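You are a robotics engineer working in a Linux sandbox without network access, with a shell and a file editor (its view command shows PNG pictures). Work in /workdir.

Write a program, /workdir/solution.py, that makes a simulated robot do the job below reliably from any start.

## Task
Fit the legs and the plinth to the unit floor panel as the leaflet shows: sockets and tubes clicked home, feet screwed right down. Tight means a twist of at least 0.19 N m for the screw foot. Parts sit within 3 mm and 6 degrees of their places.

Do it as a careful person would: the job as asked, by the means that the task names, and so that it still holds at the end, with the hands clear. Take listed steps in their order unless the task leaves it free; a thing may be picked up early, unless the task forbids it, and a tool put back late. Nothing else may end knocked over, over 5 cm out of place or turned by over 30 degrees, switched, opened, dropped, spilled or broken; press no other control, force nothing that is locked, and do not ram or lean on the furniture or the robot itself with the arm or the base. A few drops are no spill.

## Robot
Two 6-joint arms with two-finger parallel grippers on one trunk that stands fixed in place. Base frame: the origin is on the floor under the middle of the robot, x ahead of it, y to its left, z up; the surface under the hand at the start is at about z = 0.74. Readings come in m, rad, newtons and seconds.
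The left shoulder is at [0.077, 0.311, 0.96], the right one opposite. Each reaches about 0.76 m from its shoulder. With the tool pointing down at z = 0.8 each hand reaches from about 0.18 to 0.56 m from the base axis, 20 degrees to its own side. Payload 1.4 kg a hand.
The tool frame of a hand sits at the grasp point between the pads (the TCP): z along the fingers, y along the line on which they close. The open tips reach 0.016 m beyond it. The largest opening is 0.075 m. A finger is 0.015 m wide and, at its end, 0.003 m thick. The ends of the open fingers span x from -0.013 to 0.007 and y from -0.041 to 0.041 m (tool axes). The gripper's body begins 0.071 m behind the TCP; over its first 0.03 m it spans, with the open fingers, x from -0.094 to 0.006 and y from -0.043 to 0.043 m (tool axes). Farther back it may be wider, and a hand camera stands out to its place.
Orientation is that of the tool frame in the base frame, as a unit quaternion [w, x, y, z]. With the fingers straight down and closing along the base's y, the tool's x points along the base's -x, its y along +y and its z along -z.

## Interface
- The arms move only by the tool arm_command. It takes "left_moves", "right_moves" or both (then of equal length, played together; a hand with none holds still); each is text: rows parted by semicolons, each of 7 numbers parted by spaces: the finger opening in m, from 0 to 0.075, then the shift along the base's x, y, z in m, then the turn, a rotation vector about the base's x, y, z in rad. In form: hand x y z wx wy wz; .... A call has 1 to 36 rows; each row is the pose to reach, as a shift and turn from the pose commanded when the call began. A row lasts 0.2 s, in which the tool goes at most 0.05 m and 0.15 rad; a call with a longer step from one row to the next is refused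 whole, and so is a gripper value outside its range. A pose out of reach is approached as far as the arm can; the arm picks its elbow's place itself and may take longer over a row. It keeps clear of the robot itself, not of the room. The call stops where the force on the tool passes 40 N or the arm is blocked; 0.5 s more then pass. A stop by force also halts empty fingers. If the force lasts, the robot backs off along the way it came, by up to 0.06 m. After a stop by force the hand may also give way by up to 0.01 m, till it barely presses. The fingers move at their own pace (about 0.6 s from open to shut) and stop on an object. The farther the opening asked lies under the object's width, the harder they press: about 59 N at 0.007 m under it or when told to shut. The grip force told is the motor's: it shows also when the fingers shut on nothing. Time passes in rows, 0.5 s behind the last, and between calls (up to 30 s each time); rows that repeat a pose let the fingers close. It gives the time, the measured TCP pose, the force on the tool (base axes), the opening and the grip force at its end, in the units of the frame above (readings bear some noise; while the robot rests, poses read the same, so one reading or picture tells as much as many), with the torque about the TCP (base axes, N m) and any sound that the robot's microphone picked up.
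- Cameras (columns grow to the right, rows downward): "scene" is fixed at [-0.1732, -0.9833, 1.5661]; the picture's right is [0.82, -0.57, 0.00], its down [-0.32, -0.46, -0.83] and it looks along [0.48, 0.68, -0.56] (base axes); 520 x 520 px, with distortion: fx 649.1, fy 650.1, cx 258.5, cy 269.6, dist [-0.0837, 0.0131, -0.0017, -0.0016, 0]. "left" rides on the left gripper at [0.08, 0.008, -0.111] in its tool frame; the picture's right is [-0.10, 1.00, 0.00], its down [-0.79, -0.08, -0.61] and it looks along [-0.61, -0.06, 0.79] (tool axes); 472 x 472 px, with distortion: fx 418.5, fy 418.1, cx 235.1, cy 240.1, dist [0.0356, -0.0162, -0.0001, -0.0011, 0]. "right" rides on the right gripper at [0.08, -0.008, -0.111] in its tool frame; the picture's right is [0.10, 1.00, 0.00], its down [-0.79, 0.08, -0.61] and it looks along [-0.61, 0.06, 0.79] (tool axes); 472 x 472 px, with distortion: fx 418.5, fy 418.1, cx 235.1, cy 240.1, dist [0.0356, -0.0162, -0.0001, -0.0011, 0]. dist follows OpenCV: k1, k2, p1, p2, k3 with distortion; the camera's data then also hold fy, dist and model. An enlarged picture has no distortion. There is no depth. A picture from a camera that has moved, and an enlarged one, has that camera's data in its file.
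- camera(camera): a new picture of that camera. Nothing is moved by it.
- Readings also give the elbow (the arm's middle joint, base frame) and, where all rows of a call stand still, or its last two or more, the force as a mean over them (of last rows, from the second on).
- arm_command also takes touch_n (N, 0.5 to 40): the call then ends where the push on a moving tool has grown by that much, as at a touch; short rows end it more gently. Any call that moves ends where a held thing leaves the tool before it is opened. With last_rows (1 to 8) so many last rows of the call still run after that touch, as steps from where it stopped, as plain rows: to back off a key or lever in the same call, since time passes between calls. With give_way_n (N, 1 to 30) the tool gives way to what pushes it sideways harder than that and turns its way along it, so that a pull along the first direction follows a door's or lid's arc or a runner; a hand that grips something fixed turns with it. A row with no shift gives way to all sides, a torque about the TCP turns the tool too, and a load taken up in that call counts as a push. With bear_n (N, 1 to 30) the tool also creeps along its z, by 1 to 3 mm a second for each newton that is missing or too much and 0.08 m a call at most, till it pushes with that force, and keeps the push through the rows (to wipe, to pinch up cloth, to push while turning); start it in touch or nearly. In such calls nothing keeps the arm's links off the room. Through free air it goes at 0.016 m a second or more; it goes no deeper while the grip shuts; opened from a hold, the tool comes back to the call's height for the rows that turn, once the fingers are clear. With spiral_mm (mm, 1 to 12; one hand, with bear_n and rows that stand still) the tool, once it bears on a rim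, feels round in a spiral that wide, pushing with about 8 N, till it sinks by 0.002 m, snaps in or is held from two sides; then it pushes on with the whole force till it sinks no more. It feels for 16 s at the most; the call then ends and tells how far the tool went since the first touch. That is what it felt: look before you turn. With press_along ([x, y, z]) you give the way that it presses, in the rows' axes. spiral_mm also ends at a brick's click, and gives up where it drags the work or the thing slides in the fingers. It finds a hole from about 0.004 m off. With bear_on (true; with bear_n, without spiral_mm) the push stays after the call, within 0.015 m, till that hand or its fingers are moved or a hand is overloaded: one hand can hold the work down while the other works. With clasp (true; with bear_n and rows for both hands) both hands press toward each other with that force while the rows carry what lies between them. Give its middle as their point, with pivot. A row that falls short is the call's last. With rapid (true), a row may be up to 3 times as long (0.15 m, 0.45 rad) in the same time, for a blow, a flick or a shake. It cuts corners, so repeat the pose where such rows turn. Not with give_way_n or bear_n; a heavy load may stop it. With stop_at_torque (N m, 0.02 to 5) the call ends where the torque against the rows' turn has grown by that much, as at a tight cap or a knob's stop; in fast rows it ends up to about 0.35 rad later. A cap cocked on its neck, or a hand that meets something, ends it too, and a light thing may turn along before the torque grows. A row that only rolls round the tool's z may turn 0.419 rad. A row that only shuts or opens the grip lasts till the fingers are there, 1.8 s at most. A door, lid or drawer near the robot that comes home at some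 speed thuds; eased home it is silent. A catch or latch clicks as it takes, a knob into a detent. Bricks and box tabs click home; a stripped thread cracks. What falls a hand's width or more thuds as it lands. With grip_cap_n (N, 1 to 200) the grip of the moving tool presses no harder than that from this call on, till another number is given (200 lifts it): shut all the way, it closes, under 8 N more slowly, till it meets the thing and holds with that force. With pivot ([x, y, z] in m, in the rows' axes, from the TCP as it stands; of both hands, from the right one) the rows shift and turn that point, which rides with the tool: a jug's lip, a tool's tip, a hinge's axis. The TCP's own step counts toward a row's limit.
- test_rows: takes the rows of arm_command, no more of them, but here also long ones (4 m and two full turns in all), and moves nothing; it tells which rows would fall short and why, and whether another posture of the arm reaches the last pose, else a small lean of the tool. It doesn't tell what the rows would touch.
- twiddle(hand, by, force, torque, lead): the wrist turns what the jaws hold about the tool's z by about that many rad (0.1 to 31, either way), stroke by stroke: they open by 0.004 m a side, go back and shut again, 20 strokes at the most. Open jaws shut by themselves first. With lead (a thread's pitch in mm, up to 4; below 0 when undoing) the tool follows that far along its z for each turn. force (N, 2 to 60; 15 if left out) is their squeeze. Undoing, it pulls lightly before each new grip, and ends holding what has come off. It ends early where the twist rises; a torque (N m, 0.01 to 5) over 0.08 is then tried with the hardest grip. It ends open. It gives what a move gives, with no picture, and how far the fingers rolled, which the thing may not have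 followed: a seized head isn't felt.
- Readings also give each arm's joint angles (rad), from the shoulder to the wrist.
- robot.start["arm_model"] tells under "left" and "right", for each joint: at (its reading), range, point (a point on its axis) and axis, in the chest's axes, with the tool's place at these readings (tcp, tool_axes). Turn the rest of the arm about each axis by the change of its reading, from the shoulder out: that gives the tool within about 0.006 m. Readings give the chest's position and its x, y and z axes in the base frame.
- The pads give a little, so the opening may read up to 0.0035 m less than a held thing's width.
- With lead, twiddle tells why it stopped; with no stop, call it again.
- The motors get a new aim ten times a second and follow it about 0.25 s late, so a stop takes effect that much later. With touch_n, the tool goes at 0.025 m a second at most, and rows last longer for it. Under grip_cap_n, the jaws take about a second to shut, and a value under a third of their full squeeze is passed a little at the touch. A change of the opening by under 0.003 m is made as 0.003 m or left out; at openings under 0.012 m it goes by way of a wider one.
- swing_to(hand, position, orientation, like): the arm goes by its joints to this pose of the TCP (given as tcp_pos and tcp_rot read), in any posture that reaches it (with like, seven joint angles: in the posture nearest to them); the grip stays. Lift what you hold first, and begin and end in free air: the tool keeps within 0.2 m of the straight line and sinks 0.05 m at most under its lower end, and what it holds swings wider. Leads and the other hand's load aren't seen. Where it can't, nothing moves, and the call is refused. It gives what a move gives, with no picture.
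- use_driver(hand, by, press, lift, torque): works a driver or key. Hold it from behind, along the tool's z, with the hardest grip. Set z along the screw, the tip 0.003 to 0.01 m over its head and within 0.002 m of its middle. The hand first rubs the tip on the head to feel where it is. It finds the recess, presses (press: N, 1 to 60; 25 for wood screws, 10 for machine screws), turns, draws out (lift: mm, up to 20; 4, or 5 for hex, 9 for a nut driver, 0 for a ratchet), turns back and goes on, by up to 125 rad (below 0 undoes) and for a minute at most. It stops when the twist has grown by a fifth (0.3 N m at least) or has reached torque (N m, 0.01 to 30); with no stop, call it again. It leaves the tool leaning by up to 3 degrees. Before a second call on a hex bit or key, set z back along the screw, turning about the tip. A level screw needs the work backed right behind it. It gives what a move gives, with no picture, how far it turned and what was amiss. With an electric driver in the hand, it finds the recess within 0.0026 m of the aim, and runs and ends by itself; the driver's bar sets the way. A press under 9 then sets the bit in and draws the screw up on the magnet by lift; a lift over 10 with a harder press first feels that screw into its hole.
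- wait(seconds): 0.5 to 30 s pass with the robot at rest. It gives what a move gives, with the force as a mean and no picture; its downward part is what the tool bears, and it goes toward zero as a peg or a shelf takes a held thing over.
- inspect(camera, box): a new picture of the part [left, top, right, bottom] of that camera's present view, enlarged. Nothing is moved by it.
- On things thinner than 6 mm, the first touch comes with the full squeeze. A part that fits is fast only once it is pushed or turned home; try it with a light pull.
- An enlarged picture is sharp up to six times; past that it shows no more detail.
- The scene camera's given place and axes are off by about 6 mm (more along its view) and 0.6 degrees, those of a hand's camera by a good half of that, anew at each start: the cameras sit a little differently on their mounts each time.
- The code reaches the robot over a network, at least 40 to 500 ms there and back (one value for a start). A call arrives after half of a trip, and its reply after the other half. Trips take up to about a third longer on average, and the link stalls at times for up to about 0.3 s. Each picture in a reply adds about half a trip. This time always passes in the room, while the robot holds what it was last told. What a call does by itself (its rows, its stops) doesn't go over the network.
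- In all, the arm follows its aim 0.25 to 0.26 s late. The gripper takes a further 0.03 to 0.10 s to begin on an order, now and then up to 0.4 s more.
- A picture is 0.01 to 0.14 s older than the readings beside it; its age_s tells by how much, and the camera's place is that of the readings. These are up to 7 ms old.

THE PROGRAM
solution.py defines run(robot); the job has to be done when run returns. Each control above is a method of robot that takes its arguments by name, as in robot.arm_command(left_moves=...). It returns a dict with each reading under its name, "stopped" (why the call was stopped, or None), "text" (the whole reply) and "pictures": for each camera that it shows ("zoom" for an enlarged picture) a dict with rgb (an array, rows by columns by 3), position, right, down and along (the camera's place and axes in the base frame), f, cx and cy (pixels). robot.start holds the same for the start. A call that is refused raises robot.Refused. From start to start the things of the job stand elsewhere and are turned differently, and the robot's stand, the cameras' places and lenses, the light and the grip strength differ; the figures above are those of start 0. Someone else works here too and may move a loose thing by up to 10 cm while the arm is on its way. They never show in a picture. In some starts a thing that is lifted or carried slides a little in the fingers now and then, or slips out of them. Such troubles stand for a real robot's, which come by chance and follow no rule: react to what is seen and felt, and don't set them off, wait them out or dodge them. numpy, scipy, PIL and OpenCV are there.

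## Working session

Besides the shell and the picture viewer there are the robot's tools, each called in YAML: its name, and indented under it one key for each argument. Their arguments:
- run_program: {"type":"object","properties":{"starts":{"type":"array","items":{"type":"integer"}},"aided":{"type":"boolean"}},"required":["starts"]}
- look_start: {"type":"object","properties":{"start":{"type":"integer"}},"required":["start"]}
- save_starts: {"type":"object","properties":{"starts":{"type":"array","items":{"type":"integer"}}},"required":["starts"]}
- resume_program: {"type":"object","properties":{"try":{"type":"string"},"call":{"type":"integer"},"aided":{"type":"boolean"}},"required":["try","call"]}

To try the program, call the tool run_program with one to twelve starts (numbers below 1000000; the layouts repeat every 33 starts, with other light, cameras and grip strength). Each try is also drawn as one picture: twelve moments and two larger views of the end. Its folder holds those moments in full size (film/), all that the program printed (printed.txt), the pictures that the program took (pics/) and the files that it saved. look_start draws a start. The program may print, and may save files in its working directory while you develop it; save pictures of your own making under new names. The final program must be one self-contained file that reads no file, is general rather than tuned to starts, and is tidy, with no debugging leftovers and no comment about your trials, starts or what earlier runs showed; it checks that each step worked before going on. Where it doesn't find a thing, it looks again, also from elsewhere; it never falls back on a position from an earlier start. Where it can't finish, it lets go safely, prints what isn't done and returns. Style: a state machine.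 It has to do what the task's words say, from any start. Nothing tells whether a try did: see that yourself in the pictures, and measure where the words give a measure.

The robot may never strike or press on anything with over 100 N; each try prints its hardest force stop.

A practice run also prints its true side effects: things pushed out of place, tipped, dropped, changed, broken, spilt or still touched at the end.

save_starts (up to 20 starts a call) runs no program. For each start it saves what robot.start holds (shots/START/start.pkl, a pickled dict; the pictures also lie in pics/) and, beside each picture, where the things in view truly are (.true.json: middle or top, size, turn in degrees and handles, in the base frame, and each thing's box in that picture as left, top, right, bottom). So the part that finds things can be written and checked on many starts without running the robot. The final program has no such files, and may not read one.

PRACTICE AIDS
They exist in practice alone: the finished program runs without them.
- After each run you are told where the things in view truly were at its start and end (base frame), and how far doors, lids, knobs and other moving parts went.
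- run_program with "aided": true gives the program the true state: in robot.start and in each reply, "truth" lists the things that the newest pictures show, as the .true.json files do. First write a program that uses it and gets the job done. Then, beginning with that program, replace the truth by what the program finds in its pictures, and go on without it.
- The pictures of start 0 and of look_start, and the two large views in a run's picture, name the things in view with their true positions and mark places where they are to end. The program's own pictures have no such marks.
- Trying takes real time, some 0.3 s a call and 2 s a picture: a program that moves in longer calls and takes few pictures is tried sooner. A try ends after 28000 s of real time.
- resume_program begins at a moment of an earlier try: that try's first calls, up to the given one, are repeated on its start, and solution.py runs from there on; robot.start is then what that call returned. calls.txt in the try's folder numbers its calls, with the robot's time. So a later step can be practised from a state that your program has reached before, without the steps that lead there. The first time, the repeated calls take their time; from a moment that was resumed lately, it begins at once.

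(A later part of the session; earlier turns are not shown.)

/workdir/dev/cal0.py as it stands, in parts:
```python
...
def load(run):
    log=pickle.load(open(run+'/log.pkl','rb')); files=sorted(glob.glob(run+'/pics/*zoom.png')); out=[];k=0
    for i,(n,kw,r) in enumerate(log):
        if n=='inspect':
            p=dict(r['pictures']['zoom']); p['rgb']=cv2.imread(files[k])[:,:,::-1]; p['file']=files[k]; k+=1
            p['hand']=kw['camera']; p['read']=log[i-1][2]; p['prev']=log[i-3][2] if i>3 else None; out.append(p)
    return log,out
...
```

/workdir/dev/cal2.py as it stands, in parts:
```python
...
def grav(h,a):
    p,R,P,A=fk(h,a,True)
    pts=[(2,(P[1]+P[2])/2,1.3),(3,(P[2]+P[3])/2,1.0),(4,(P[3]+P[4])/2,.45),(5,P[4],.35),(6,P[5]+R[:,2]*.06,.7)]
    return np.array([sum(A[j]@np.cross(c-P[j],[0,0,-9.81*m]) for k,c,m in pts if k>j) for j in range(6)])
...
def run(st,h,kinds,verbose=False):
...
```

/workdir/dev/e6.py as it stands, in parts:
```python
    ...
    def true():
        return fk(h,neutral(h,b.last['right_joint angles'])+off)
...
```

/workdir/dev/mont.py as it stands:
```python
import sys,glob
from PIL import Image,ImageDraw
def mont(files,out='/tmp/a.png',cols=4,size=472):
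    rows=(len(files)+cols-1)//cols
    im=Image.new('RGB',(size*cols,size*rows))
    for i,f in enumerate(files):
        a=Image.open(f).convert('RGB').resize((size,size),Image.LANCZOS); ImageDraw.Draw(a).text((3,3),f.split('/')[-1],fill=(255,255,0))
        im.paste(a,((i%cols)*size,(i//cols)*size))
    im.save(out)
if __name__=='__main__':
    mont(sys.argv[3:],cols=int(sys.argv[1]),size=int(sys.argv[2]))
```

View /tmp/b.png

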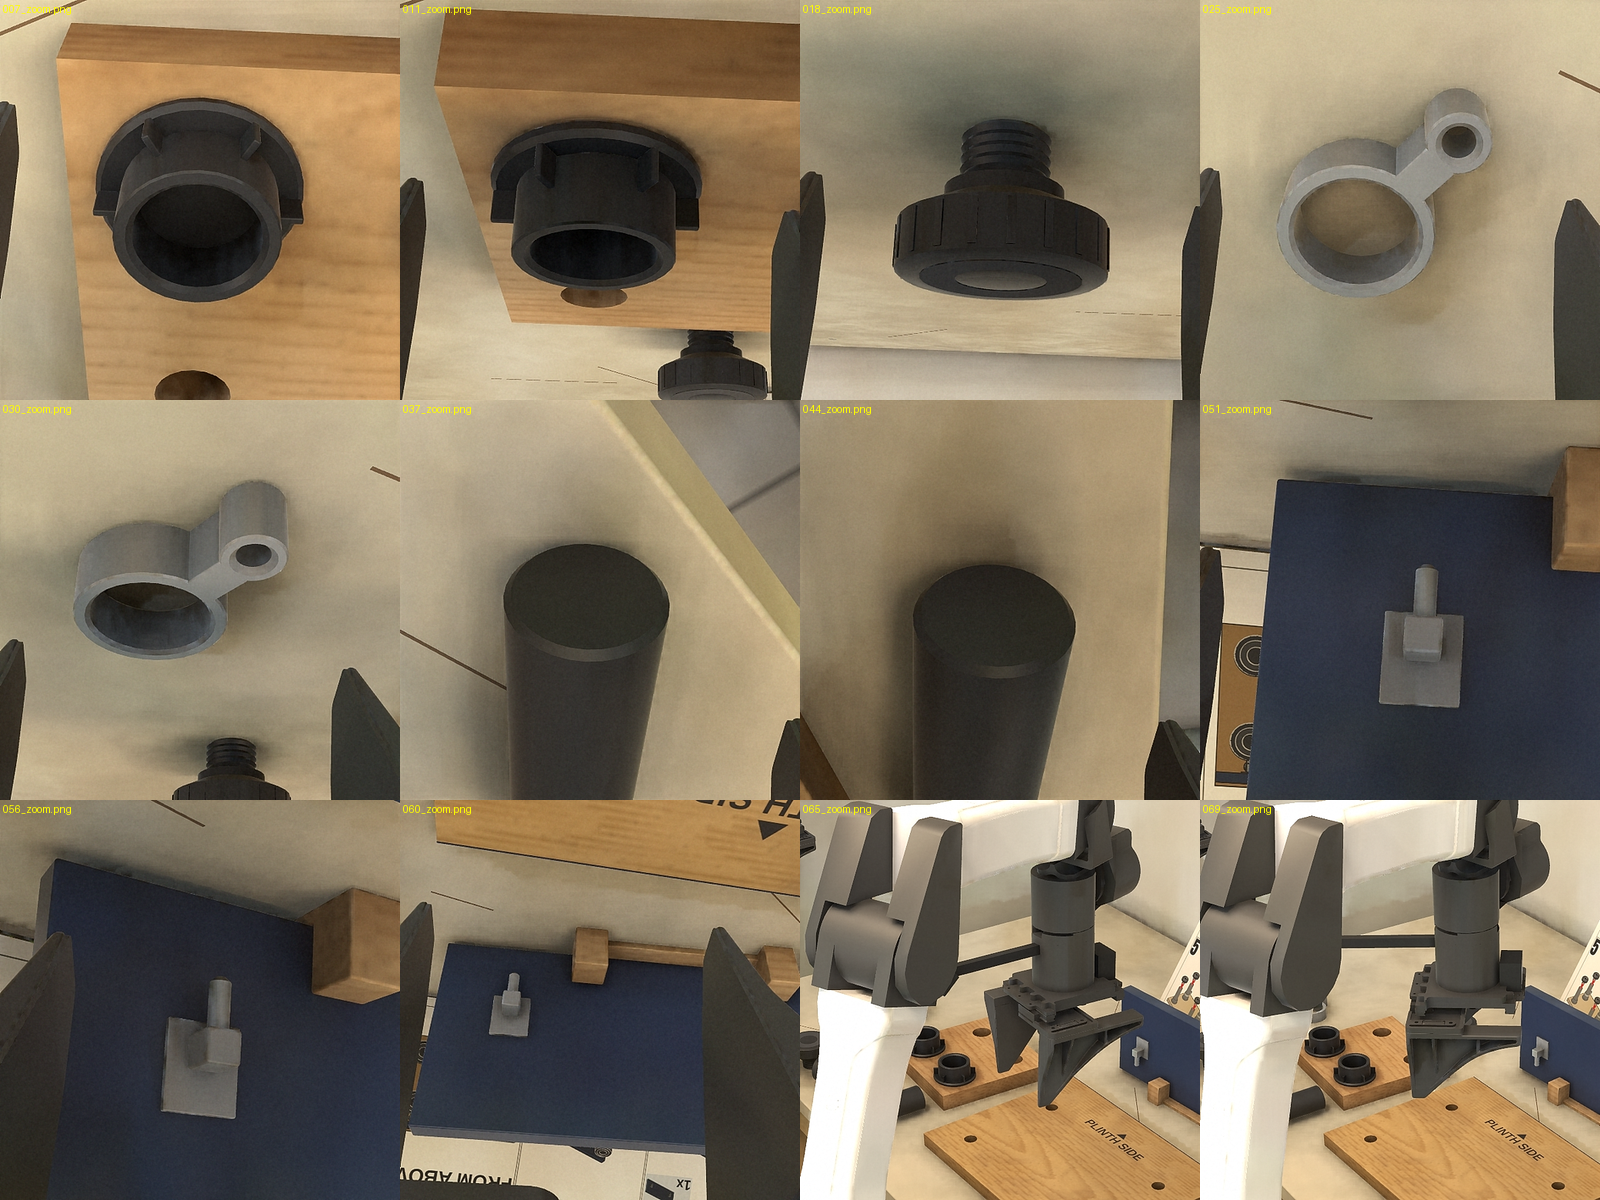

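View /tmp/a.png

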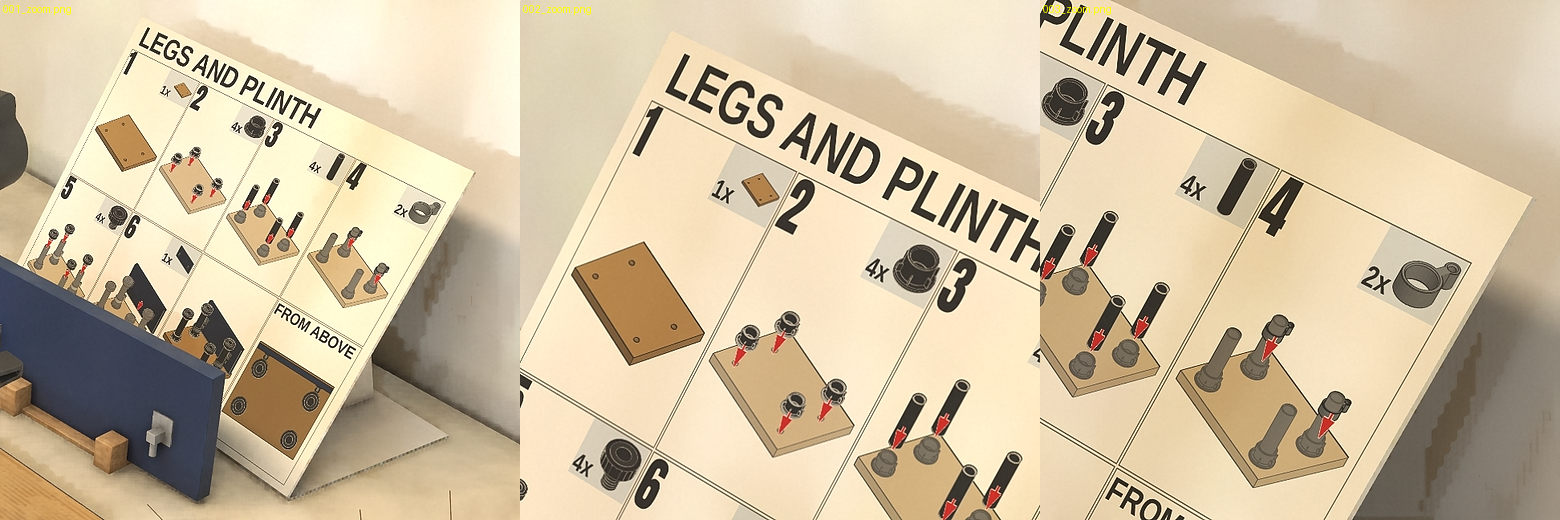

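```bash
cd /workdir; python3 dev/mont.py 5 360 $(for i in $(seq 0 19); do echo shots/$i/pics/000_scene.png; done); cat dev/cal0.py; cat dev/e3.py | head -60; python3 -c "
import pickle
s=pickle.load(open('shots/3/start.pkl','rb'))
print({k:v for k,v in s.items() if k not in('pictures','arm_model','text')})
print({k:{a:b for a,b in v.items() if a!='rgb'} for k,v in s['pictures'].items()})
"; cat shots/3/pics/000_scene.true.json | head -c 2500
```

```text
import pickle,glob,json,cv2,sys
from base import *; from kin import *
from scipy.optimize import least_squares
from scipy.ndimage import map_coordinates, gaussian_filter
def load(run):
    log=pickle.load(open(run+'/log.pkl','rb')); files=sorted(glob.glob(run+'/pics/*zoom.png')); out=[];k=0
    for i,(n,kw,r) in enumerate(log):
        if n=='inspect':
            p=dict(r['pictures']['zoom']); p['rgb']=cv2.imread(files[k])[:,:,::-1]; p['file']=files[k]; k+=1
            p['hand']=kw['camera']; p['read']=log[i-1][2]; p['prev']=log[i-3][2] if i>3 else None; out.append(p)
    return log,out
def camRT(p): return Rot.from_matrix(np.c_[p['right'],p['down'],p['along']]).as_matrix(),np.array(p['position'])
def proj(p,R,t,X):
    c=(X-t)@R; return np.c_[p['cx']+p['f']*c[:,0]/c[:,2],p['cy']+p['f']*c[:,1]/c[:,2]]
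if __name__=='__main__':
    log,P=load('../runs/006_start6'); pan=[t for t in log[0][2]['truth'] if 'panel' in t['name']][0]
    ims=[]
    for p in P[0:72:6]:
        R,t=camRT(p); Rp=Rz(np.radians(pan['yaw'])); c=np.array(pan['centre'])
        X=np.array([[sx*.15,sy*.115,.009] for sx,sy in((1,1),(1,-1),(-1,-1),(-1,1))])@Rp.T+c
        im=p['rgb'][:,:,::-1].copy(); cv2.polylines(im,[proj(p,R,t,X).astype(np.int32)],True,(0,255,0),1); ims.append(im)
        print(p['f'],p['cx'],p['cy'],p['age_s'])
    cv2.imwrite('/tmp/a.png',cv2.resize(np.vstack([np.hstack(ims[i:i+4]) for i in(0,4,8)]),None,fx=.75,fy=.75,interpolation=cv2.INTER_AREA))
def run(robot):
    b=Rec(robot); rng=np.random.default_rng(5)
    pan=[t for t in robot.start['truth'] if 'panel' in t['name']][0]; c=np.array(pan['centre'])
    try:
      for h in ('right','left'):
        s=SIDE[h]; o='left' if h=='right' else 'right'
        b.go(o,[0.28,-s*0.45,1.0],tool(0,10))
        n=0
        while n<36:
            R=tool(-s*rng.uniform(-10,70),rng.uniform(-5,35),rng.uniform(-70,70)); 
            Rc=R@np.array([-0.61,0,0.79]); aim=c+[rng.uniform(0.0,0.08),rng.uniform(-0.06,0.06),0.01]
            p=aim-Rc*rng.uniform(0.24,0.42)-R@[0.08,0,-0.111]
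            if p[2]<0.89 or p[0]>0.55 or s*p[1]<-0.12 or not ok(h,p,R,0.02): continue
            if (p+R@[0.12,0,-0.15])[2]<0.9: continue
            n+=1; p0,R0_=b.pose(h)
            b.rel(h,p-p0,logR(R@R0_.T),hold=2); r=b.call('inspect',camera=h,box=[0,0,472,472])
    finally: b.save()
{'stopped': None, 'clock': 0.0, 'left_tcp_pos': [0.3191, 0.0935, 0.9585], 'left_tcp_rot': [0.0, 0.008, 1.0, -0.003], 'left_force': [-0.3, 0.3, 0.6], 'left_ft_torque': [0.0, 0.0, 0.01], 'left_gripper_width': 0.075, 'left_gripper_force': 0.0, 'left_joint angles': [0.597, 0.363, 0.0, 1.48, 1.295, 1.566, 0.581], 'left_elbow': [0.154, 0.236, 1.207], 'right_tcp_pos': [0.337, -0.2025, 0.9569], 'right_tcp_rot': [-0.004, -0.005, 1.0, 0.007], 'right_force': [-0.4, -0.3, -0.6], 'right_ft_torque': [0.02, 0.01, 0.0], 'right_gripper_width': 0.075, 'right_gripper_force': 0.0, 'right_joint angles': [0.29, 0.248, 0.0, 1.639, 1.258, 1.557, 0.279], 'right_elbow': [0.141, -0.2761, 1.2158], 'chest position': [-0.0001, -0.0001, 0.9601], 'chest axes': [[1.0, -0.0002, 0.0], [0.0002, 1.0, 0.0], [0.0, 0.0, 1.0]]}
{'scene': {'position': array([0.2283, 0.4487, 1.7124]), 'right': array([-0.91  , -0.4146,  0.    ]), 'down': array([-0.3566,  0.7826, -0.5102]), 'along': array([ 0.2116, -0.4643, -0.86  ]), 'f': 400.5, 'cx': 258.5, 'cy': 269.6, 'fy': 401.1, 'dist': array([-0.0837,  0.0131, -0.0017, -0.0016,  0.    ]), 'model': 'radial', 'age_s': 0.111}, 'right': {'position': array([ 0.2587, -0.2122,  1.0684]), 'right': array([-0.1058,  0.9943,  0.0151]), 'down': array([0.7899, 0.0748, 0.6088]), 'along': array([ 0.6042,  0.0763, -0.7932]), 'f': 418.5, 'cx': 235.1, 'cy': 240.1, 'fy': 418.1, 'dist': array([ 0.0356, -0.0162, -0.0001, -0.0011,  0.    ]), 'model': 'radial', 'age_s': 0.107}, 'left': {'position': array([0.239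 , 0.1031, 1.0697]), 'right': array([ 0.1151,  0.9934, -0.0053]), 'down': array([ 0.7848, -0.0876,  0.6135]), 'along': array([ 0.609 , -0.0747, -0.7897]), 'f': 418.5, 'cx': 235.1, 'cy': 240.1, 'fy': 418.1, 'dist': array([ 0.0356, -0.0162, -0.0001, -0.0011,  0.    ]), 'model': 'radial', 'age_s': 0.119}}
{"time_s": 0.0, "things": [{"name": "unit floor panel", "centre": [0.424, -0.099, 0.749], "size": [0.3, 0.23, 0.018], "yaw": -93.0, "tilt": 0, "foot_top_z": [0.74, 0.758], "box": [212, 236, 334, 335]}, {"name": "plinth clip", "centre": [0.325, 0.371, 0.748], "size": [0.042, 0.065, 0.016], "yaw": -79.0, "tilt": 0, "foot_top_z": [0.74, 0.756], "box": [216, 443, 246, 464]}, {"name": "plinth clip", "centre": [0.357, -0.484, 0.748], "size": [0.042, 0.065, 0.016], "yaw": 1.0, "tilt": 0, "foot_top_z": [0.74, 0.756], "box": [339, 177, 350, 195]}, {"name": "short navy plinth", "centre": [0.652, -0.041, 0.805], "size": [0.3, 0.031, 0.12], "yaw": -69.0, "tilt": 0, "foot_top_z": [0.745, 0.865], "box": [172, 190, 203, 306]}, {"name": "leg socket", "centre": [0.431, 0.209, 0.768], "size": [0.056, 0.056, 0.036], "yaw": -90.0, "tilt": 0, "foot_top_z": [0.75, 0.786], "box": [209, 355, 234, 378]}, {"name": "leg tube", "centre": [0.319, 0.116, 0.756], "size": [0.032, 0.032, 0.1], "yaw": 125.0, "tilt": 90, "foot_top_z": [0.74, 0.772], "box": [269, 331, 290, 375]}, {"name": "screw foot", "centre": [0.55, 0.286, 0.76], "size": [0.055, 0.055, 0.04], "yaw": -179.0, "tilt": 0, "foot_top_z": [0.74, 0.78], "box": [149, 361, 174, 385]}, {"name": "leg socket", "centre": [0.431, -0.321, 0.768], "size": [0.056, 0.056, 0.036], "yaw": -90.0, "tilt": 0, "foot_top_z": [0.75, 0.786], "box": [293, 202, 311, 218]}, {"name": "leg tube", "centre": [0.308, -0.317, 0.756], "size": [0.032, 0.032, 0.1], "yaw": 141.0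, "tilt": 90, "foot_top_z": [0.74, 0.772], "box": [327, 211, 354, 243]}, {"name": "screw foot", "centre": [0.615, -0.498, 0.76], "size": [0.055, 0.055, 0.04], "yaw": 36.0, "tilt": 0, "foot_top_z": [0.74, 0.78], "box": [262, 146, 279, 162]}, {"name": "leg socket", "centre": [0.431, 0.121, 0.768], "size": [0.056, 0.056, 0.036], "yaw": -90.0, "tilt": 0, "foot_top_z": [0.75, 0.786], "box": [226, 324, 249, 347]}, {"name": "leg tube", "centre": [0.318, 0.227, 0.756], "size": [0.032, 0.032, 0.1], "yaw": 140.0, "tilt": 90, "foot_top_z": [0.74, 0.772], "box": [246, 372, 276, 417]}, {"name": "screw foot", "centre": [0.413, 0.325, 0.76], "size": [0.055, 0.055, 0.04], "yaw": 82.0, "tilt": 0, "foot_top_z": [0.74, 0.78], "box": [192, 401, 217, 427]}, {"name": "leg tube", "centre": [0.324, -0.371, 0.756], "size": [0.032, 0.032, 0.1], "yaw": 147.0, "tilt": 90, "foot_top_z": [0.74, 0.772], "box": [328, 200, 356, 228]}, {"name": "screw foot", "centre": [0.673, -0.356, 0.76], "size": [0.055, 0.055, 0.04], "
```

View /tmp/a.png

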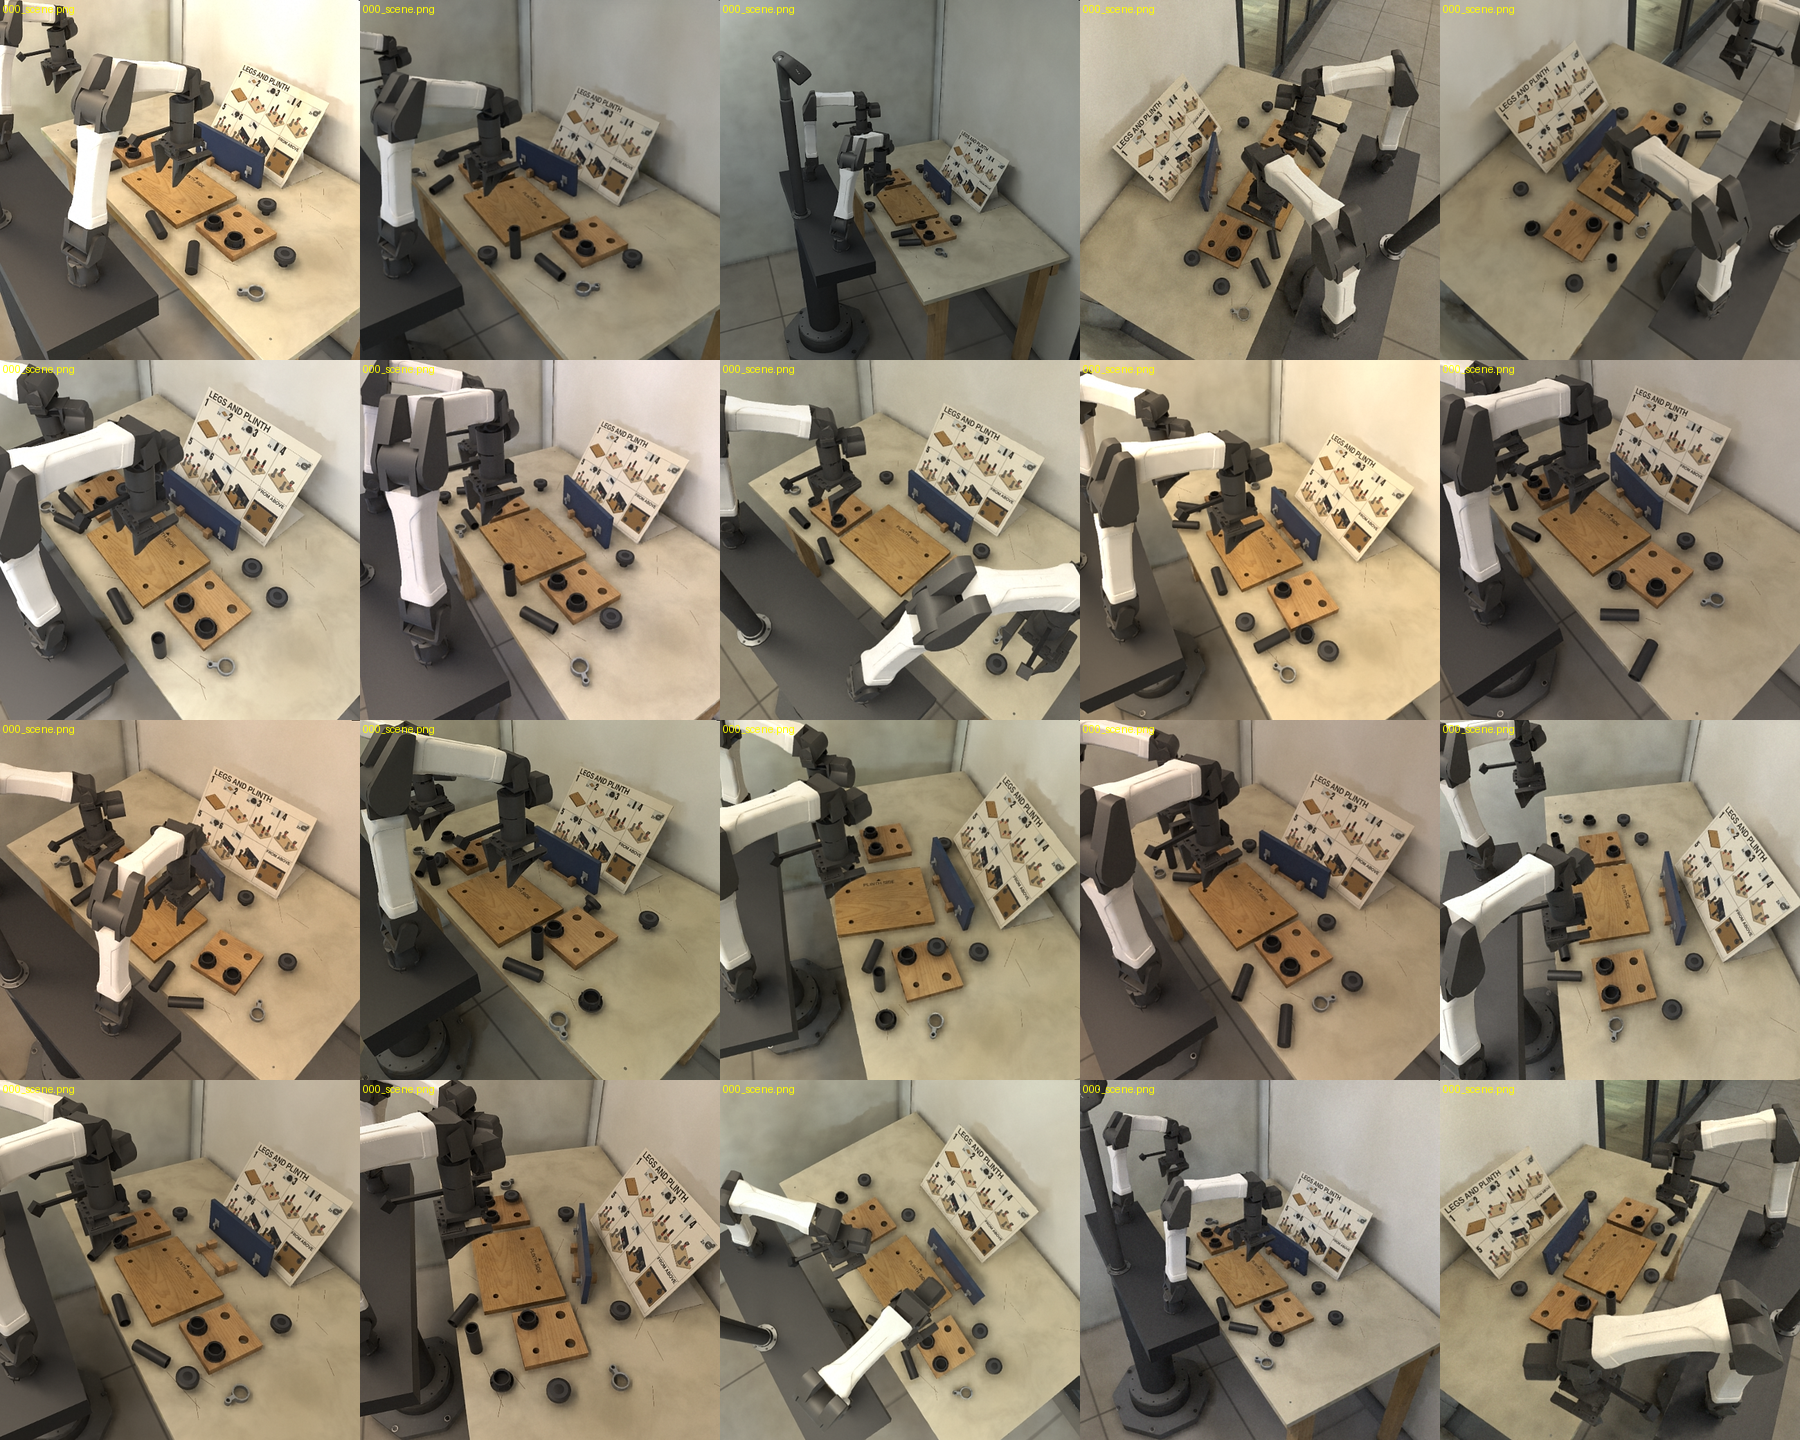

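```bash
cd /workdir; python3 -c "
import pickle
s=pickle.load(open('shots/3/start.pkl','rb'))
for h in('left','right'):
  m=s['arm_model'][h]
  for k,v in m.items(): print(h,k,v)
" | cut -c1-1500; cd dev; python3 - <<'E'
from cal2 import *
for st in(0,6,17):
    for h in('right','left'): run(st,h,['off','g','dir'],True)
E
python3 - <<'E'
import json,glob
for i in range(20):
    T={}
    for f in glob.glob(f'/workdir/shots/{i}/pics/*.true.json'):
        for t in json.load(open(f))['things']: T[(t['name'],tuple(t['centre']))]=t
    print(i,' | '.join(f"{n[:14]} {c[0]:.2f} {c[1]:.2f} {c[2]:.3f} {t['yaw']:.0f}" for (n,c),t in sorted(T.items()) if 'panel' in n or 'navy' in n or 'holder' in n))
E
```

```text
left at [0.5969, 0.36338, 0.0, 1.47934, 1.29503, 1.56539, 0.58067]
left range [[-2.58309, 3.01942], [-1.53589, 2.05949], [0.0, 0.0], [0.03491, 3.05433], [-1.53589, 1.53589], [0.03491, 3.10669], [-2.05949, 2.05949]]
left point [[0.06, 0.3, -0.0409], [0.0765, 0.2887, 0.0], [0.0765, 0.2887, 0.0], [0.1541, 0.236, 0.2468], [0.3627, 0.0943, 0.2388], [0.3956, 0.072, 0.1649], [0.3629, 0.0939, 0.1295]]
left axis [[0.0, 0.0, -1.0], [0.5621, 0.8271, 0.0], [0.0, 0.0, 0.0], [0.5621, 0.8271, 0.0], [0.5621, 0.8271, 0.0], [0.8271, -0.562, 0.0039], [-0.0002, 0.0067, 1.0]]
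left slides [False, False, False, False, False, False, False]
left tcp [0.3189, 0.0938, -0.0015]
left tool_axes [[-0.9999, 0.0163, -0.0003], [0.0163, 0.9998, -0.0067], [0.0002, -0.0067, -1.0]]
right at [0.28885, 0.24836, 0.0, 1.63817, 1.25768, 1.55614, 0.27908]
right range [[-2.58309, 3.01942], [-1.53589, 2.05949], [0.0, 0.0], [0.03491, 3.05433], [-1.53589, 1.53589], [0.03491, 3.10669], [-2.05949, 2.05949]]
right point [[0.06, -0.3, -0.0409], [0.0792, -0.2943, 0.0], [0.0792, -0.2943, 0.0], [0.1414, -0.2758, 0.2559], [0.3825, -0.2041, 0.2369], [0.4202, -0.1929, 0.1628], [0.3821, -0.2037, 0.1276]]
right axis [[0.0, 0.0, 1.0], [-0.2849, 0.9586, 0.0], [0.0, 0.0, 0.0], [-0.2849, 0.9586, 0.0], [-0.2849, 0.9586, 0.0], [-0.9585, -0.2849, 0.0026], [-0.0066, 0.0133, -0.9999]]
right slides [False, False, False, False, False, False, False]
right tcp [0.3372, -0.2024, -0.0031]
right tool_axes [[-0.9999, -0.01, 0.0065], [-0.0099, 0.9999, 0.0133], [-0.0066, 0.0133, -0.9999]]
0 right ['off', 'g', 'dir'] 32 cost 567 rot [0.21 0.26 0.11] pos [0.8 0.9 1.3]
  mount [-0.16 -0.   -0.02] [-5.1  1.1  8.1] base [-0.01 -0.01  0.1 ] [-0.3 -0.3 -0.1]
   off [ 0.3  -0.72  0.46  0.34 -1.72  3.22]
   g [ 0.    0.07 -0.1   1.12 -0.5   0.  ]
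   dir [-0.18 -0.16 -0.08  0.   -0.09 -0.03]
0 left ['off', 'g', 'dir'] 30 cost 746 rot [0.15 0.15 0.25] pos [1.1 1.  1.7]
  mount [-0.22 -0.13 -0.02] [1.8 0.6 2.6] base [ 0.01 -0.01  0.92] [-2.8  1.7 -0.1]
   off [-0.71 -1.48  0.54 -0.93  0.97 -0.56]
   g [ 0.    0.06 -0.03  1.19  1.86  0.  ]
   dir [-0.13 -0.15 -0.08  0.02 -0.08  0.05]
6 right ['off', 'g', 'dir'] 32 cost 475 rot [0.21 0.19 0.16] pos [1.2 1.2 1.4]
  mount [ 0.23 -0.4  -0.05] [2.7 0.9 3.8] base [-0.01 -0.01  0.59] [ 1.2  0.7 -0. ]
   off [-1.55 -0.19 -0.97  2.17  2.55 -1.61]
   g [ 0.    0.02  0.2   0.49 -0.09  0.  ]
   dir [-0.13 -0.06  0.03 -0.03 -0.04 -0.03]
6 left ['off', 'g', 'dir'] 30 cost 339 rot [0.15 0.24 0.16] pos [1.2 1.  1.2]
  mount [ 0.07 -0.39 -0.04] [5.5 1.4 1.2] base [ 0.01 -0.   -0.41] [ 1.2 -0.8 -0. ]
   off [ 0.21  0.07 -3.18  1.26  0.57  0.71]
   g [ 0.    0.02  0.57  0.55 -0.07  0.  ]
   dir [-0.17 -0.03  0.02 -0.03 -0.07 -0.12]
17 right ['off', 'g', 'dir'] 34 cost 335 rot [0.13 0.14 0.12] pos [0.7 0.8 1. ]
  mount [-0.05 -0.21  0.02] [ 1.4 -0.7  3.1] base [-0.   -0.01 -0.35] [-4.3 -3.1 -0. ]
   off [ 0.63 -1.66 -0.74 -1.81 -0.16 -0.33]
   g [0.   0.09 0.23 0.93 2.05 0.  ]
   dir [-0.15 -0.06 -0.06 -0.   -0.08  0.01]
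17 left ['off', 'g', 'dir'] 32 cost 434 rot [0.14 0.15 0.15] pos [0.9 0.7 1.2]
  mount [-0.35 -0.33  0.06] [-3.3 -1.2  6.1] base [ 0.01 -0.01  1.21] [ 0.2 -0.7 -0. ]
   off [-0.41 -0.68  3.37 -0.35  0.07  5.41]
   g [ 0.    0.05 -0.64  1.46  0.85  0.  ]
   dir [-0.09 -0.07 -0.03  0.04 -0.08  0.03]
0 short navy pli 0.70 -0.01 0.805 -85 | unit floor pan 0.50 -0.01 0.749 -88
1 leg parts hold 0.59 -0.37 0.751 -94 | short navy pli 0.68 -0.01 0.805 -81 | unit floor pan 0.50 -0.10 0.749 -92
2 short navy pli 0.69 0.12 0.805 -89 | unit floor pan 0.49 0.05 0.749 -90
3 leg parts hold 0.47 0.17 0.751 -90 | short navy pli 0.65 -0.04 0.805 -69 | unit floor pan 0.42 -0.10 0.749 -93
4 short navy pli 0.66 0.03 0.805 -90 | unit floor pan 0.51 0.04 0.749 -90
5 short navy pli 0.58 -0.17 0.805 -86 | unit floor pan 0.40 -0.15 0.749 -90
6 short navy pli 0.66 0.01 0.805 -97 | unit floor pan 0.46 0.02 0.749 -90
7 leg parts hold 0.42 0.25 0.751 -89 | leg parts hold 0.48 -0.25 0.751 -92 | short navy pli 0.64 -0.01 0.805 -95 | unit floor pan 0.45 0.00 0.749 -90
8 short navy pli 0.66 -0.10 0.805 -90 | unit floor pan 0.51 -0.10 0.749 -89
9 short navy pli 0.64 -0.13 0.805 -99 | unit floor pan 0.46 -0.14 0.749 -89
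10 short navy pli 0.65 -0.02 0.805 -106 | unit floor pan 0.41 -0.04 0.749 -92
11 short navy pli 0.65 -0.17 0.805 -90 | unit floor pan 0.41 -0.16 0.749 -91
12 leg parts hold 0.53 -0.32 0.751 -90 | leg parts hold 0.54 0.21 0.751 -90 | short navy pli 0.67 -0.07 0.805 -89 | unit floor pan 0.46 -0.04 0.749 -6
13 leg parts hold 0.46 -0.35 0.751 -93 | leg parts hold 0.47 0.17 0.751 -90 | short navy pli 0.65 -0.10 0.805 -80 | unit floor pan 0.45 -0.10 0.749 -90
14 short navy pli 0.65 0.14 0.805 -96 | unit floor pan 0.45 0.20 0.749 -90
15 leg parts hold 0.53 0.17 0.751 -90 | short navy pli 0.76 -0.09 0.800 -86 | unit floor pan 0.49 -0.10 0.749 -90
16 short navy pli 0.64 -0.09 0.805 -106 | unit floor pan 0.45 -0.05 0.749 -90
17 leg parts hold 0.44 -0.34 0.751 -93 | short navy pli 0.62 -0.14 0.805 -90 | unit floor pan 0.45 -0.07 0.749 -88
18 leg parts hold 0.42 -0.41 0.751 -90 | short navy pli 0.59 -0.13 0.805 -81 | unit floor pan 0.40 -0.15 0.749 -90
19 leg parts hold 0.58 -0.30 0.751 -91 | short navy pli 0.71 -0.04 0.805 -85 | unit floor pan 0.55 -0.05 0.749 -90
```

```bash
mkdir -p /workdir/src; cd /workdir/src
cat > 00_head.py <<'E'
"""Fits the legs and the plinth to the unit floor panel, in the order of the leaflet."""
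import itertools

import cv2
import numpy as np
from scipy.optimize import least_squares
from scipy.spatial.transform import Rotation

cv2.setNumThreads(1)
DEG = np.pi / 180
UP = np.array([0.0, 0.0, 1.0])
TABLE = 0.74


class Setback(Exception):
    """A step did not work."""
E
cat > 10_geometry.py <<'E'
# ---------------------------------------------------------------- poses (4 x 4, singly or stacked)

def shift(x=0.0, y=0.0, z=0.0):
    pose = np.tile(np.eye(4), np.broadcast(x, y, z).shape + (1, 1))
    pose[..., 0, 3], pose[..., 1, 3], pose[..., 2, 3] = x, y, z
    return pose


def spin(axis, angle):
    i, j = {"x": (1, 2), "y": (2, 0), "z": (0, 1)}[axis]
    pose = np.tile(np.eye(4), np.shape(angle) + (1, 1))
    pose[..., i, i] = pose[..., j, j] = np.cos(angle)
    pose[..., j, i] = np.sin(angle)
    pose[..., i, j] = -np.sin(angle)
    return pose


def inverse(pose):
    return np.linalg.inv(pose)


def place(pose, points):
    return points @ np.swapaxes(pose[..., :3, :3], -1, -2) + pose[..., None, :3, 3]


def origin(pose):
    return pose[..., :3, 3]


def axis_of(pose, axis):
    return pose[..., :3, "xyz".index(axis)]


def heading(pose):
    return np.arctan2(pose[..., 1, 0], pose[..., 0, 0])


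def lean_of(pose):
    return np.arccos(np.clip(pose[..., 2, 2], -1, 1))


def moved(pose, by):
    pose = pose.copy()
    pose[..., :3, 3] += by
    return pose


def twisted(pose, twist, pivot):
    """The pose turned about the pivot by twist[3:] and shifted by twist[:3]."""
    turn = Rotation.from_rotvec(twist[3:]).as_matrix()
    change = shift(*(pivot + twist[:3] - turn @ pivot))
    change[:3, :3] = turn
    return change @ pose


def between(start, end):
    """Shift and rotation vector that lead from one pose to another."""
    turn = end[..., :3, :3] @ np.swapaxes(start[..., :3, :3], -1, -2)
    return np.concatenate([origin(end) - origin(start), Rotation.from_matrix(turn).as_rotvec()], -1)


def glide(start, end, step=0.01):
    """Poses along the straight way from start to end, without the start."""
    twist = between(start, end)
    count = int(max(norm(twist[:3]), 0.25 * norm(twist[3:])) / step) + 1
    return np.array([twisted(start, twist * k / count, origin(start)) for k in range(1, count + 1)])


def norm(vectors):
    return np.linalg.norm(vectors, axis=-1)


def wrapped(angle):
    return (angle + np.pi) % (2 * np.pi) - np.pi


def grid(*values):
    return [v.ravel() for v in np.meshgrid(*values, indexing="ij")]


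def pointing(yaw, tilt):
    """Tool axes with the fingers down, tilted away from the hand camera, then turned by yaw."""
    return spin("z", yaw) @ spin("y", np.pi - np.asarray(tilt))
E
cat > 20_arm.py <<'E'
# ---------------------------------------------------------------- the arms

UPPER_ARM = 0.264
FOREARM = np.array([0.245, 0.06])
WRIST = 0.074
HAND = shift(0.1663, 0, -0.044) @ spin("y", np.pi / 2)
LOWEST = np.array([-2.0, -1.0, -1.5, -1.536, -1.536, -2.059])
HIGHEST = np.array([2.0, 2.0, 1.45, 1.536, 1.536, 2.059])
OPEN = 0.075


class Arm:
    """Kinematics of one arm, and the gap between its readings, its commands and where it truly is.

    The links lie off the readings by an offset, by sag under their weight and by play in the gears.
    The readings trail the commands by up to a dead band, on the side that each joint last came from.
    """

    GEAR_PLAY = np.array([0.14, 0.09, 0.03, 0.0, 0.07, 0.02]) * DEG

    def __init__(self, name, start):
        self.name = name
        self.side = 1 if name == "left" else -1
        self.base = np.array([0.06, 0.3 * self.side, 0.96])
        self.offset = np.zeros(6)
        self.flex = np.array([0, 0.05, 0.05, 1.0, 0.7, 0]) * DEG
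        self.band = np.array([0.38, 1.05, 0.9, 0.85, 0.75, 0.88]) * DEG
        self.lag = np.zeros(6)
        self.opening = OPEN
        self.load = None
        self.note(start)
        self.given_mount = inverse(self.forward(self.read)) @ camera_pose(start["pictures"][name])
        self.mount = self.given_mount

    def note(self, reply):
        q = reply[self.name + "_joint angles"]
        self.read = np.array([-self.side * q[0], q[1], q[3] - np.pi / 2, q[4],
                              self.side * (q[5] - np.pi / 2), -self.side * q[6]])
        self.force = np.array(reply[self.name + "_force"])
        self.torque = np.array(reply[self.name + "_ft_torque"])
        self.width = reply[self.name + "_gripper_width"]

    def links(self, joints):
        """The frames behind each joint, and the tool's."""
        q = np.moveaxis(joints, -1, 0)
        steps = [shift(*self.base) @ spin("z", q[0]), shift(0.02) @ spin("y", q[1]),
                 shift(z=UPPER_ARM) @ spin("y", q[2]), shift(FOREARM[0], 0, FOREARM[1]) @ spin("y", q[3]),
                 shift(WRIST) @ spin("z", q[4]), spin("x", q[5]), HAND]
        return list(itertools.accumulate(steps, np.matmul))

    def forward(self, joints):
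        return self.links(joints)[-1]

    def solve(self, tool):
        """Joint angles for tool poses, and how far (rad) they keep from all limits; below 0: out of reach."""
        wrist = tool @ inverse(HAND)
        x, y, z = np.moveaxis(origin(wrist) - self.base, -1, 0)
        swing = np.arctan2(y, x)
        m = spin("z", -swing) @ wrist
        pitch = np.arctan2(-m[..., 2, 0], m[..., 0, 0])
        pitch = np.where(pitch < -2, pitch + 2 * np.pi, pitch)
        out, rise = np.hypot(x, y) - 0.02 - WRIST * np.cos(pitch), z + WRIST * np.sin(pitch)
        span, fore = np.hypot(out, rise), norm(FOREARM)
        at_shoulder = np.arccos(np.clip((UPPER_ARM ** 2 + span ** 2 - fore ** 2) / (2 * UPPER_ARM * span), -1, 1))
        at_wrist = np.arccos(np.clip((fore ** 2 + span ** 2 - UPPER_ARM ** 2) / (2 * fore * span), -1, 1))
        shoulder = np.pi / 2 - np.arctan2(rise, out) - at_shoulder
        slope = np.arctan2(FOREARM[1], FOREARM[0]) - np.arctan2(rise, out) + at_wrist
        joints = np.stack([swing, shoulder, slope - shoulder, pitch - slope, np.arcsin(np.clip(m[..., 1, 0], -1, 1)),
                           np.arctan2(-m[..., 1, 2], m[..., 1, 1])], -1)
        read = joints - self.offset
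        room = np.minimum(read - LOWEST, HIGHEST - read).min(-1)
        room = np.minimum(room, 1.4 - np.abs(joints[..., 4]))
        return joints, np.minimum(room, 8 * (UPPER_ARM + fore - span))

    def bias(self, joints):
        links = self.links(joints)
        weights = [(origin(links[2]), 1.15), (origin(links[3]), 0.75), (origin(links[4]), 0.55),
                   (origin(links[5]) + 0.06 * axis_of(links[5], "x"), 0.7)]
        moments = [sum(np.sum(axis_of(links[j], axis) * np.cross(at - origin(links[j]), -9.81 * mass * UP), -1)
                       for at, mass in weights[min(max(j - 1, 0), 3):]) for j, axis in enumerate("zyyyzx")]
        return self.offset + self.flex * np.stack(moments, -1)

    def slack(self, lag):
        return -self.GEAR_PLAY * np.clip(lag / self.band, -1, 1)

    def true(self, read, lag):
        return read + self.bias(read + self.offset) + self.slack(lag)

    @property
    def joints(self):
        return self.true(self.read, self.lag)

    @property
    def tool(self):
        return self.forward(self.joints)

    def aims(self, path):
        """Commands that take the links along a path of true joint angles, and the lag at each."""
        lag, here, lags = self.lag, self.read + self.slack(self.lag), [self.lag]
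        wanted = np.vstack([here, path - self.bias(path)])
        for step in np.diff(wanted, axis=0):
            lag = np.clip(lag + 25 * step, np.minimum(lag, -self.band), np.maximum(lag, self.band))
            lags.append(lag)
        lags = np.array(lags)
        return wanted - self.slack(lags) + lags, lags

    def observe(self, reply, aim, lag):
        """Takes the readings after a command, and learns the dead bands from joints that turned round."""
        before, lag_before = self.read, self.lag
        self.note(reply)
        if aim is None:
            self.lag = np.zeros(6)
            return
        went, seen = self.read - before, aim - self.read
        dragged = (np.abs(went) > 0.1 * DEG) & (np.abs(lag) > 0.95 * self.band)
        turned = dragged & (lag * lag_before < 0) & (np.abs(lag_before) > 0.9 * self.band)
        rate = 0.25 if np.abs(went).max() < 20 * DEG else 0.08
        change = np.clip(np.abs(seen - lag_before) / 2 - self.band, -0.3 * DEG, 0.3 * DEG)
        self.band = np.clip(self.band + rate * turned * change, 0.15 * DEG, 1.8 * DEG)
        self.lag = np.where(dragged, np.sign(lag) * self.band, np.clip(seen, -1.2 * self.band, 1.2 * self.band))


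def drive(robot, paths, hold=2, **options):
    """Sends arms along paths of true joint angles (of equal length) and returns the last reply."""
    plans = {arm: np.hstack(arm.aims(np.atleast_2d(path))) for arm, path in paths.items()}
    needs = []
    for arm, plan in plans.items():
        tools = arm.forward(plan[:, :6])
        steps = between(tools[:-1], tools[1:])
        needs += [norm(steps[:, :3]) / 0.045, norm(steps[:, 3:]) / 0.135]
    counts = np.max(needs, 0).astype(int) + 1
    ticks = np.concatenate([[0]] + [k + np.arange(1, n + 1) / n for k, n in enumerate(counts)] + [[len(counts)] * hold])
    plans = {arm: np.array([np.interp(ticks, np.arange(len(plan)), column) for column in plan.T]).T
             for arm, plan in plans.items()}
    for first in range(0, len(ticks) - 1, 36):
        last = min(first + 36, len(ticks) - 1)
        moves = {}
        for arm, plan in plans.items():
            tools = arm.forward(plan[first:last + 1, :6])
            moves[arm.name + "_moves"] = as_rows(arm.opening, between(tools[0], tools[1:]))
        reply = robot.arm_command(**moves, **options)
        unknown = reply["stopped"] or "out of reach" in reply["text"] or "bear_n" in options
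        for arm, plan in plans.items():
            arm.observe(reply, None if unknown else plan[last, :6], plan[last, 6:])
        if reply["stopped"]:
            break
    return reply


def as_rows(opening, twists):
    return "; ".join(" ".join(f"{value:.5f}" for value in (opening, *twist)) for twist in twists)


def camera_pose(picture):
    pose = shift(*picture["position"])
    pose[:3, :3] = Rotation.from_matrix(np.c_[picture["right"], picture["down"], picture["along"]]).as_matrix()
    return pose
E
cd ../dev; cat > t1.py <<'E'
import pickle,glob
for f in sorted(glob.glob('../src/[012]*.py')): exec(open(f).read())
s=pickle.load(open('../shots/3/start.pkl','rb'))
for n in('left','right'):
    a=Arm(n,s); print(a.forward(a.read).round(4), s[n+'_tcp_pos']); print(a.solve(a.forward(a.read)),a.read); print(a.given_mount.round(4)); print(a.bias(a.read)/DEG)
    q=np.random.uniform(-1,1,(1000,6))*.8; j,r=a.solve(a.forward(q)); print(np.percentile(np.abs(j-q).max(1),[50,90,99]),(r>0).mean())
print(pointing(0,.3).round(3))
import cal2; q=a.read+.2; a.flex[:]=1; print(a.bias(q),cal2.grav('right',q))
E
python3 t1.py
```

```text
[[-9.999e-01  1.600e-02  3.000e-04  3.188e-01]
 [ 1.600e-02  9.999e-01 -6.000e-03  9.390e-02]
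 [-4.000e-04 -6.000e-03 -1.000e+00  9.584e-01]
 [ 0.000e+00  0.000e+00  0.000e+00  1.000e+00]] [0.3191, 0.0935, 0.9585]
(array([-0.597     ,  0.363     , -0.09079633,  1.295     , -0.00479633,
       -0.581     ]), np.float64(0.24100000000000033)) [-0.597       0.363      -0.09079633  1.295      -0.00479633 -0.581     ]
[[-9.910e-02 -7.863e-01 -6.098e-01  7.990e-02]
 [ 9.951e-01 -7.870e-02 -6.030e-02  7.300e-03]
 [-6.000e-04 -6.128e-01  7.903e-01 -1.114e-01]
 [ 0.000e+00  0.000e+00  0.000e+00  1.000e+00]]
[0.         0.39239468 0.24755748 0.00474028 0.00138331 0.        ]
[6.10622664e-16 2.51465515e-15 4.39544956e+00] 0.921
[[-0.9999 -0.0109 -0.0072  0.3368]
 [-0.011   0.9999  0.0122 -0.2024]
 [ 0.0071  0.0123 -0.9999  0.9568]
 [ 0.      0.      0.      1.    ]] [0.337, -0.2025, 0.9569]
(array([0.29      , 0.248     , 0.06820367, 1.258     , 0.01379633,
       0.279     ]), np.float64(0.278)) [0.29       0.248      0.06820367 1.258      0.01379633 0.279     ]
[[ 0.0949 -0.7863 -0.6106  0.079 ]
 [ 0.9955  0.0737  0.0599 -0.0076]
 [-0.0021 -0.6135  0.7897 -0.1112]
 [ 0.      0.      0.      1.    ]]
[ 0.          0.34663311  0.24650772 -0.00449566 -0.0039789   0.        ]
[6.10622664e-16 2.10942375e-15 4.64893958e+00] 0.933
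[[-0.955  0.     0.296  0.   ]
 [ 0.     1.     0.     0.   ]
 [-0.296  0.    -0.955  0.   ]
 [ 0.     0.     0.     1.   ]]
[ 0.      7.1891  3.6553 -0.7434 -0.072  -0.    ] [ 0.      7.1788  3.645  -0.7537 -0.072  -0.    ]
```

```bash
cd /workdir/dev; cat > t2.py <<'E'
import pickle,glob
for f in sorted(glob.glob('../src/[012]*.py')): exec(open(f).read())
ims=[]
for st in (0,3,14,2,19,5):
    s=pickle.load(open(f'../shots/{st}/start.pkl','rb')); p=s['pictures']['scene']; T=inverse(camera_pose(p))
    K=np.array([[p['f'],0,p['cx']],[0,p['fy'],p['cy']],[0,0,1]]); im=cv2.resize(p['rgb'][:,:,::-1],None,fx=1.2,fy=1.2)
    def line(a,b,c):
        X=place(T,np.linspace(a,b,30)); X=X[(X[:,2]>.1)&(np.abs(X[:,:2]/X[:,2:]).max(1)<.9)]
        if len(X)<2: return
        u=cv2.projectPoints(X,np.zeros(3),np.zeros(3),K,p['dist'])[0][:,0]*1.2; cv2.polylines(im,[u.astype(np.int32)],False,c,1)
    def box(x,y,z,c):
        for yy in y:
            for zz in z: line([x[0],yy,zz],[x[1],yy,zz],c)
        for xx in x:
            for zz in z: line([xx,y[0],zz],[xx,y[1],zz],c)
    box((-.1,.14),(-.45,.45),(.833,),(0,255,0)); box((.14,.14),(-.45,.45),(.78,),(0,255,0))
    import json
    pan=[t for t in json.load(open(f'../shots/{st}/pics/000_scene.true.json'))['things'] if 'panel' in t['name']][0]['centre']
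    line([pan[0]+.29,pan[1]-.2,.74],[pan[0]+.29,pan[1]+.2,.74],(0,0,255)); line([pan[0]+.42,pan[1]-.2,1.0],[pan[0]+.42,pan[1]+.2,1.0],(0,0,255))
    ims.append(im)
cv2.imwrite('/tmp/a.png',np.vstack([np.hstack(ims[:3]),np.hstack(ims[3:])]))
E
python3 t2.py
```

```text
(no output)
```

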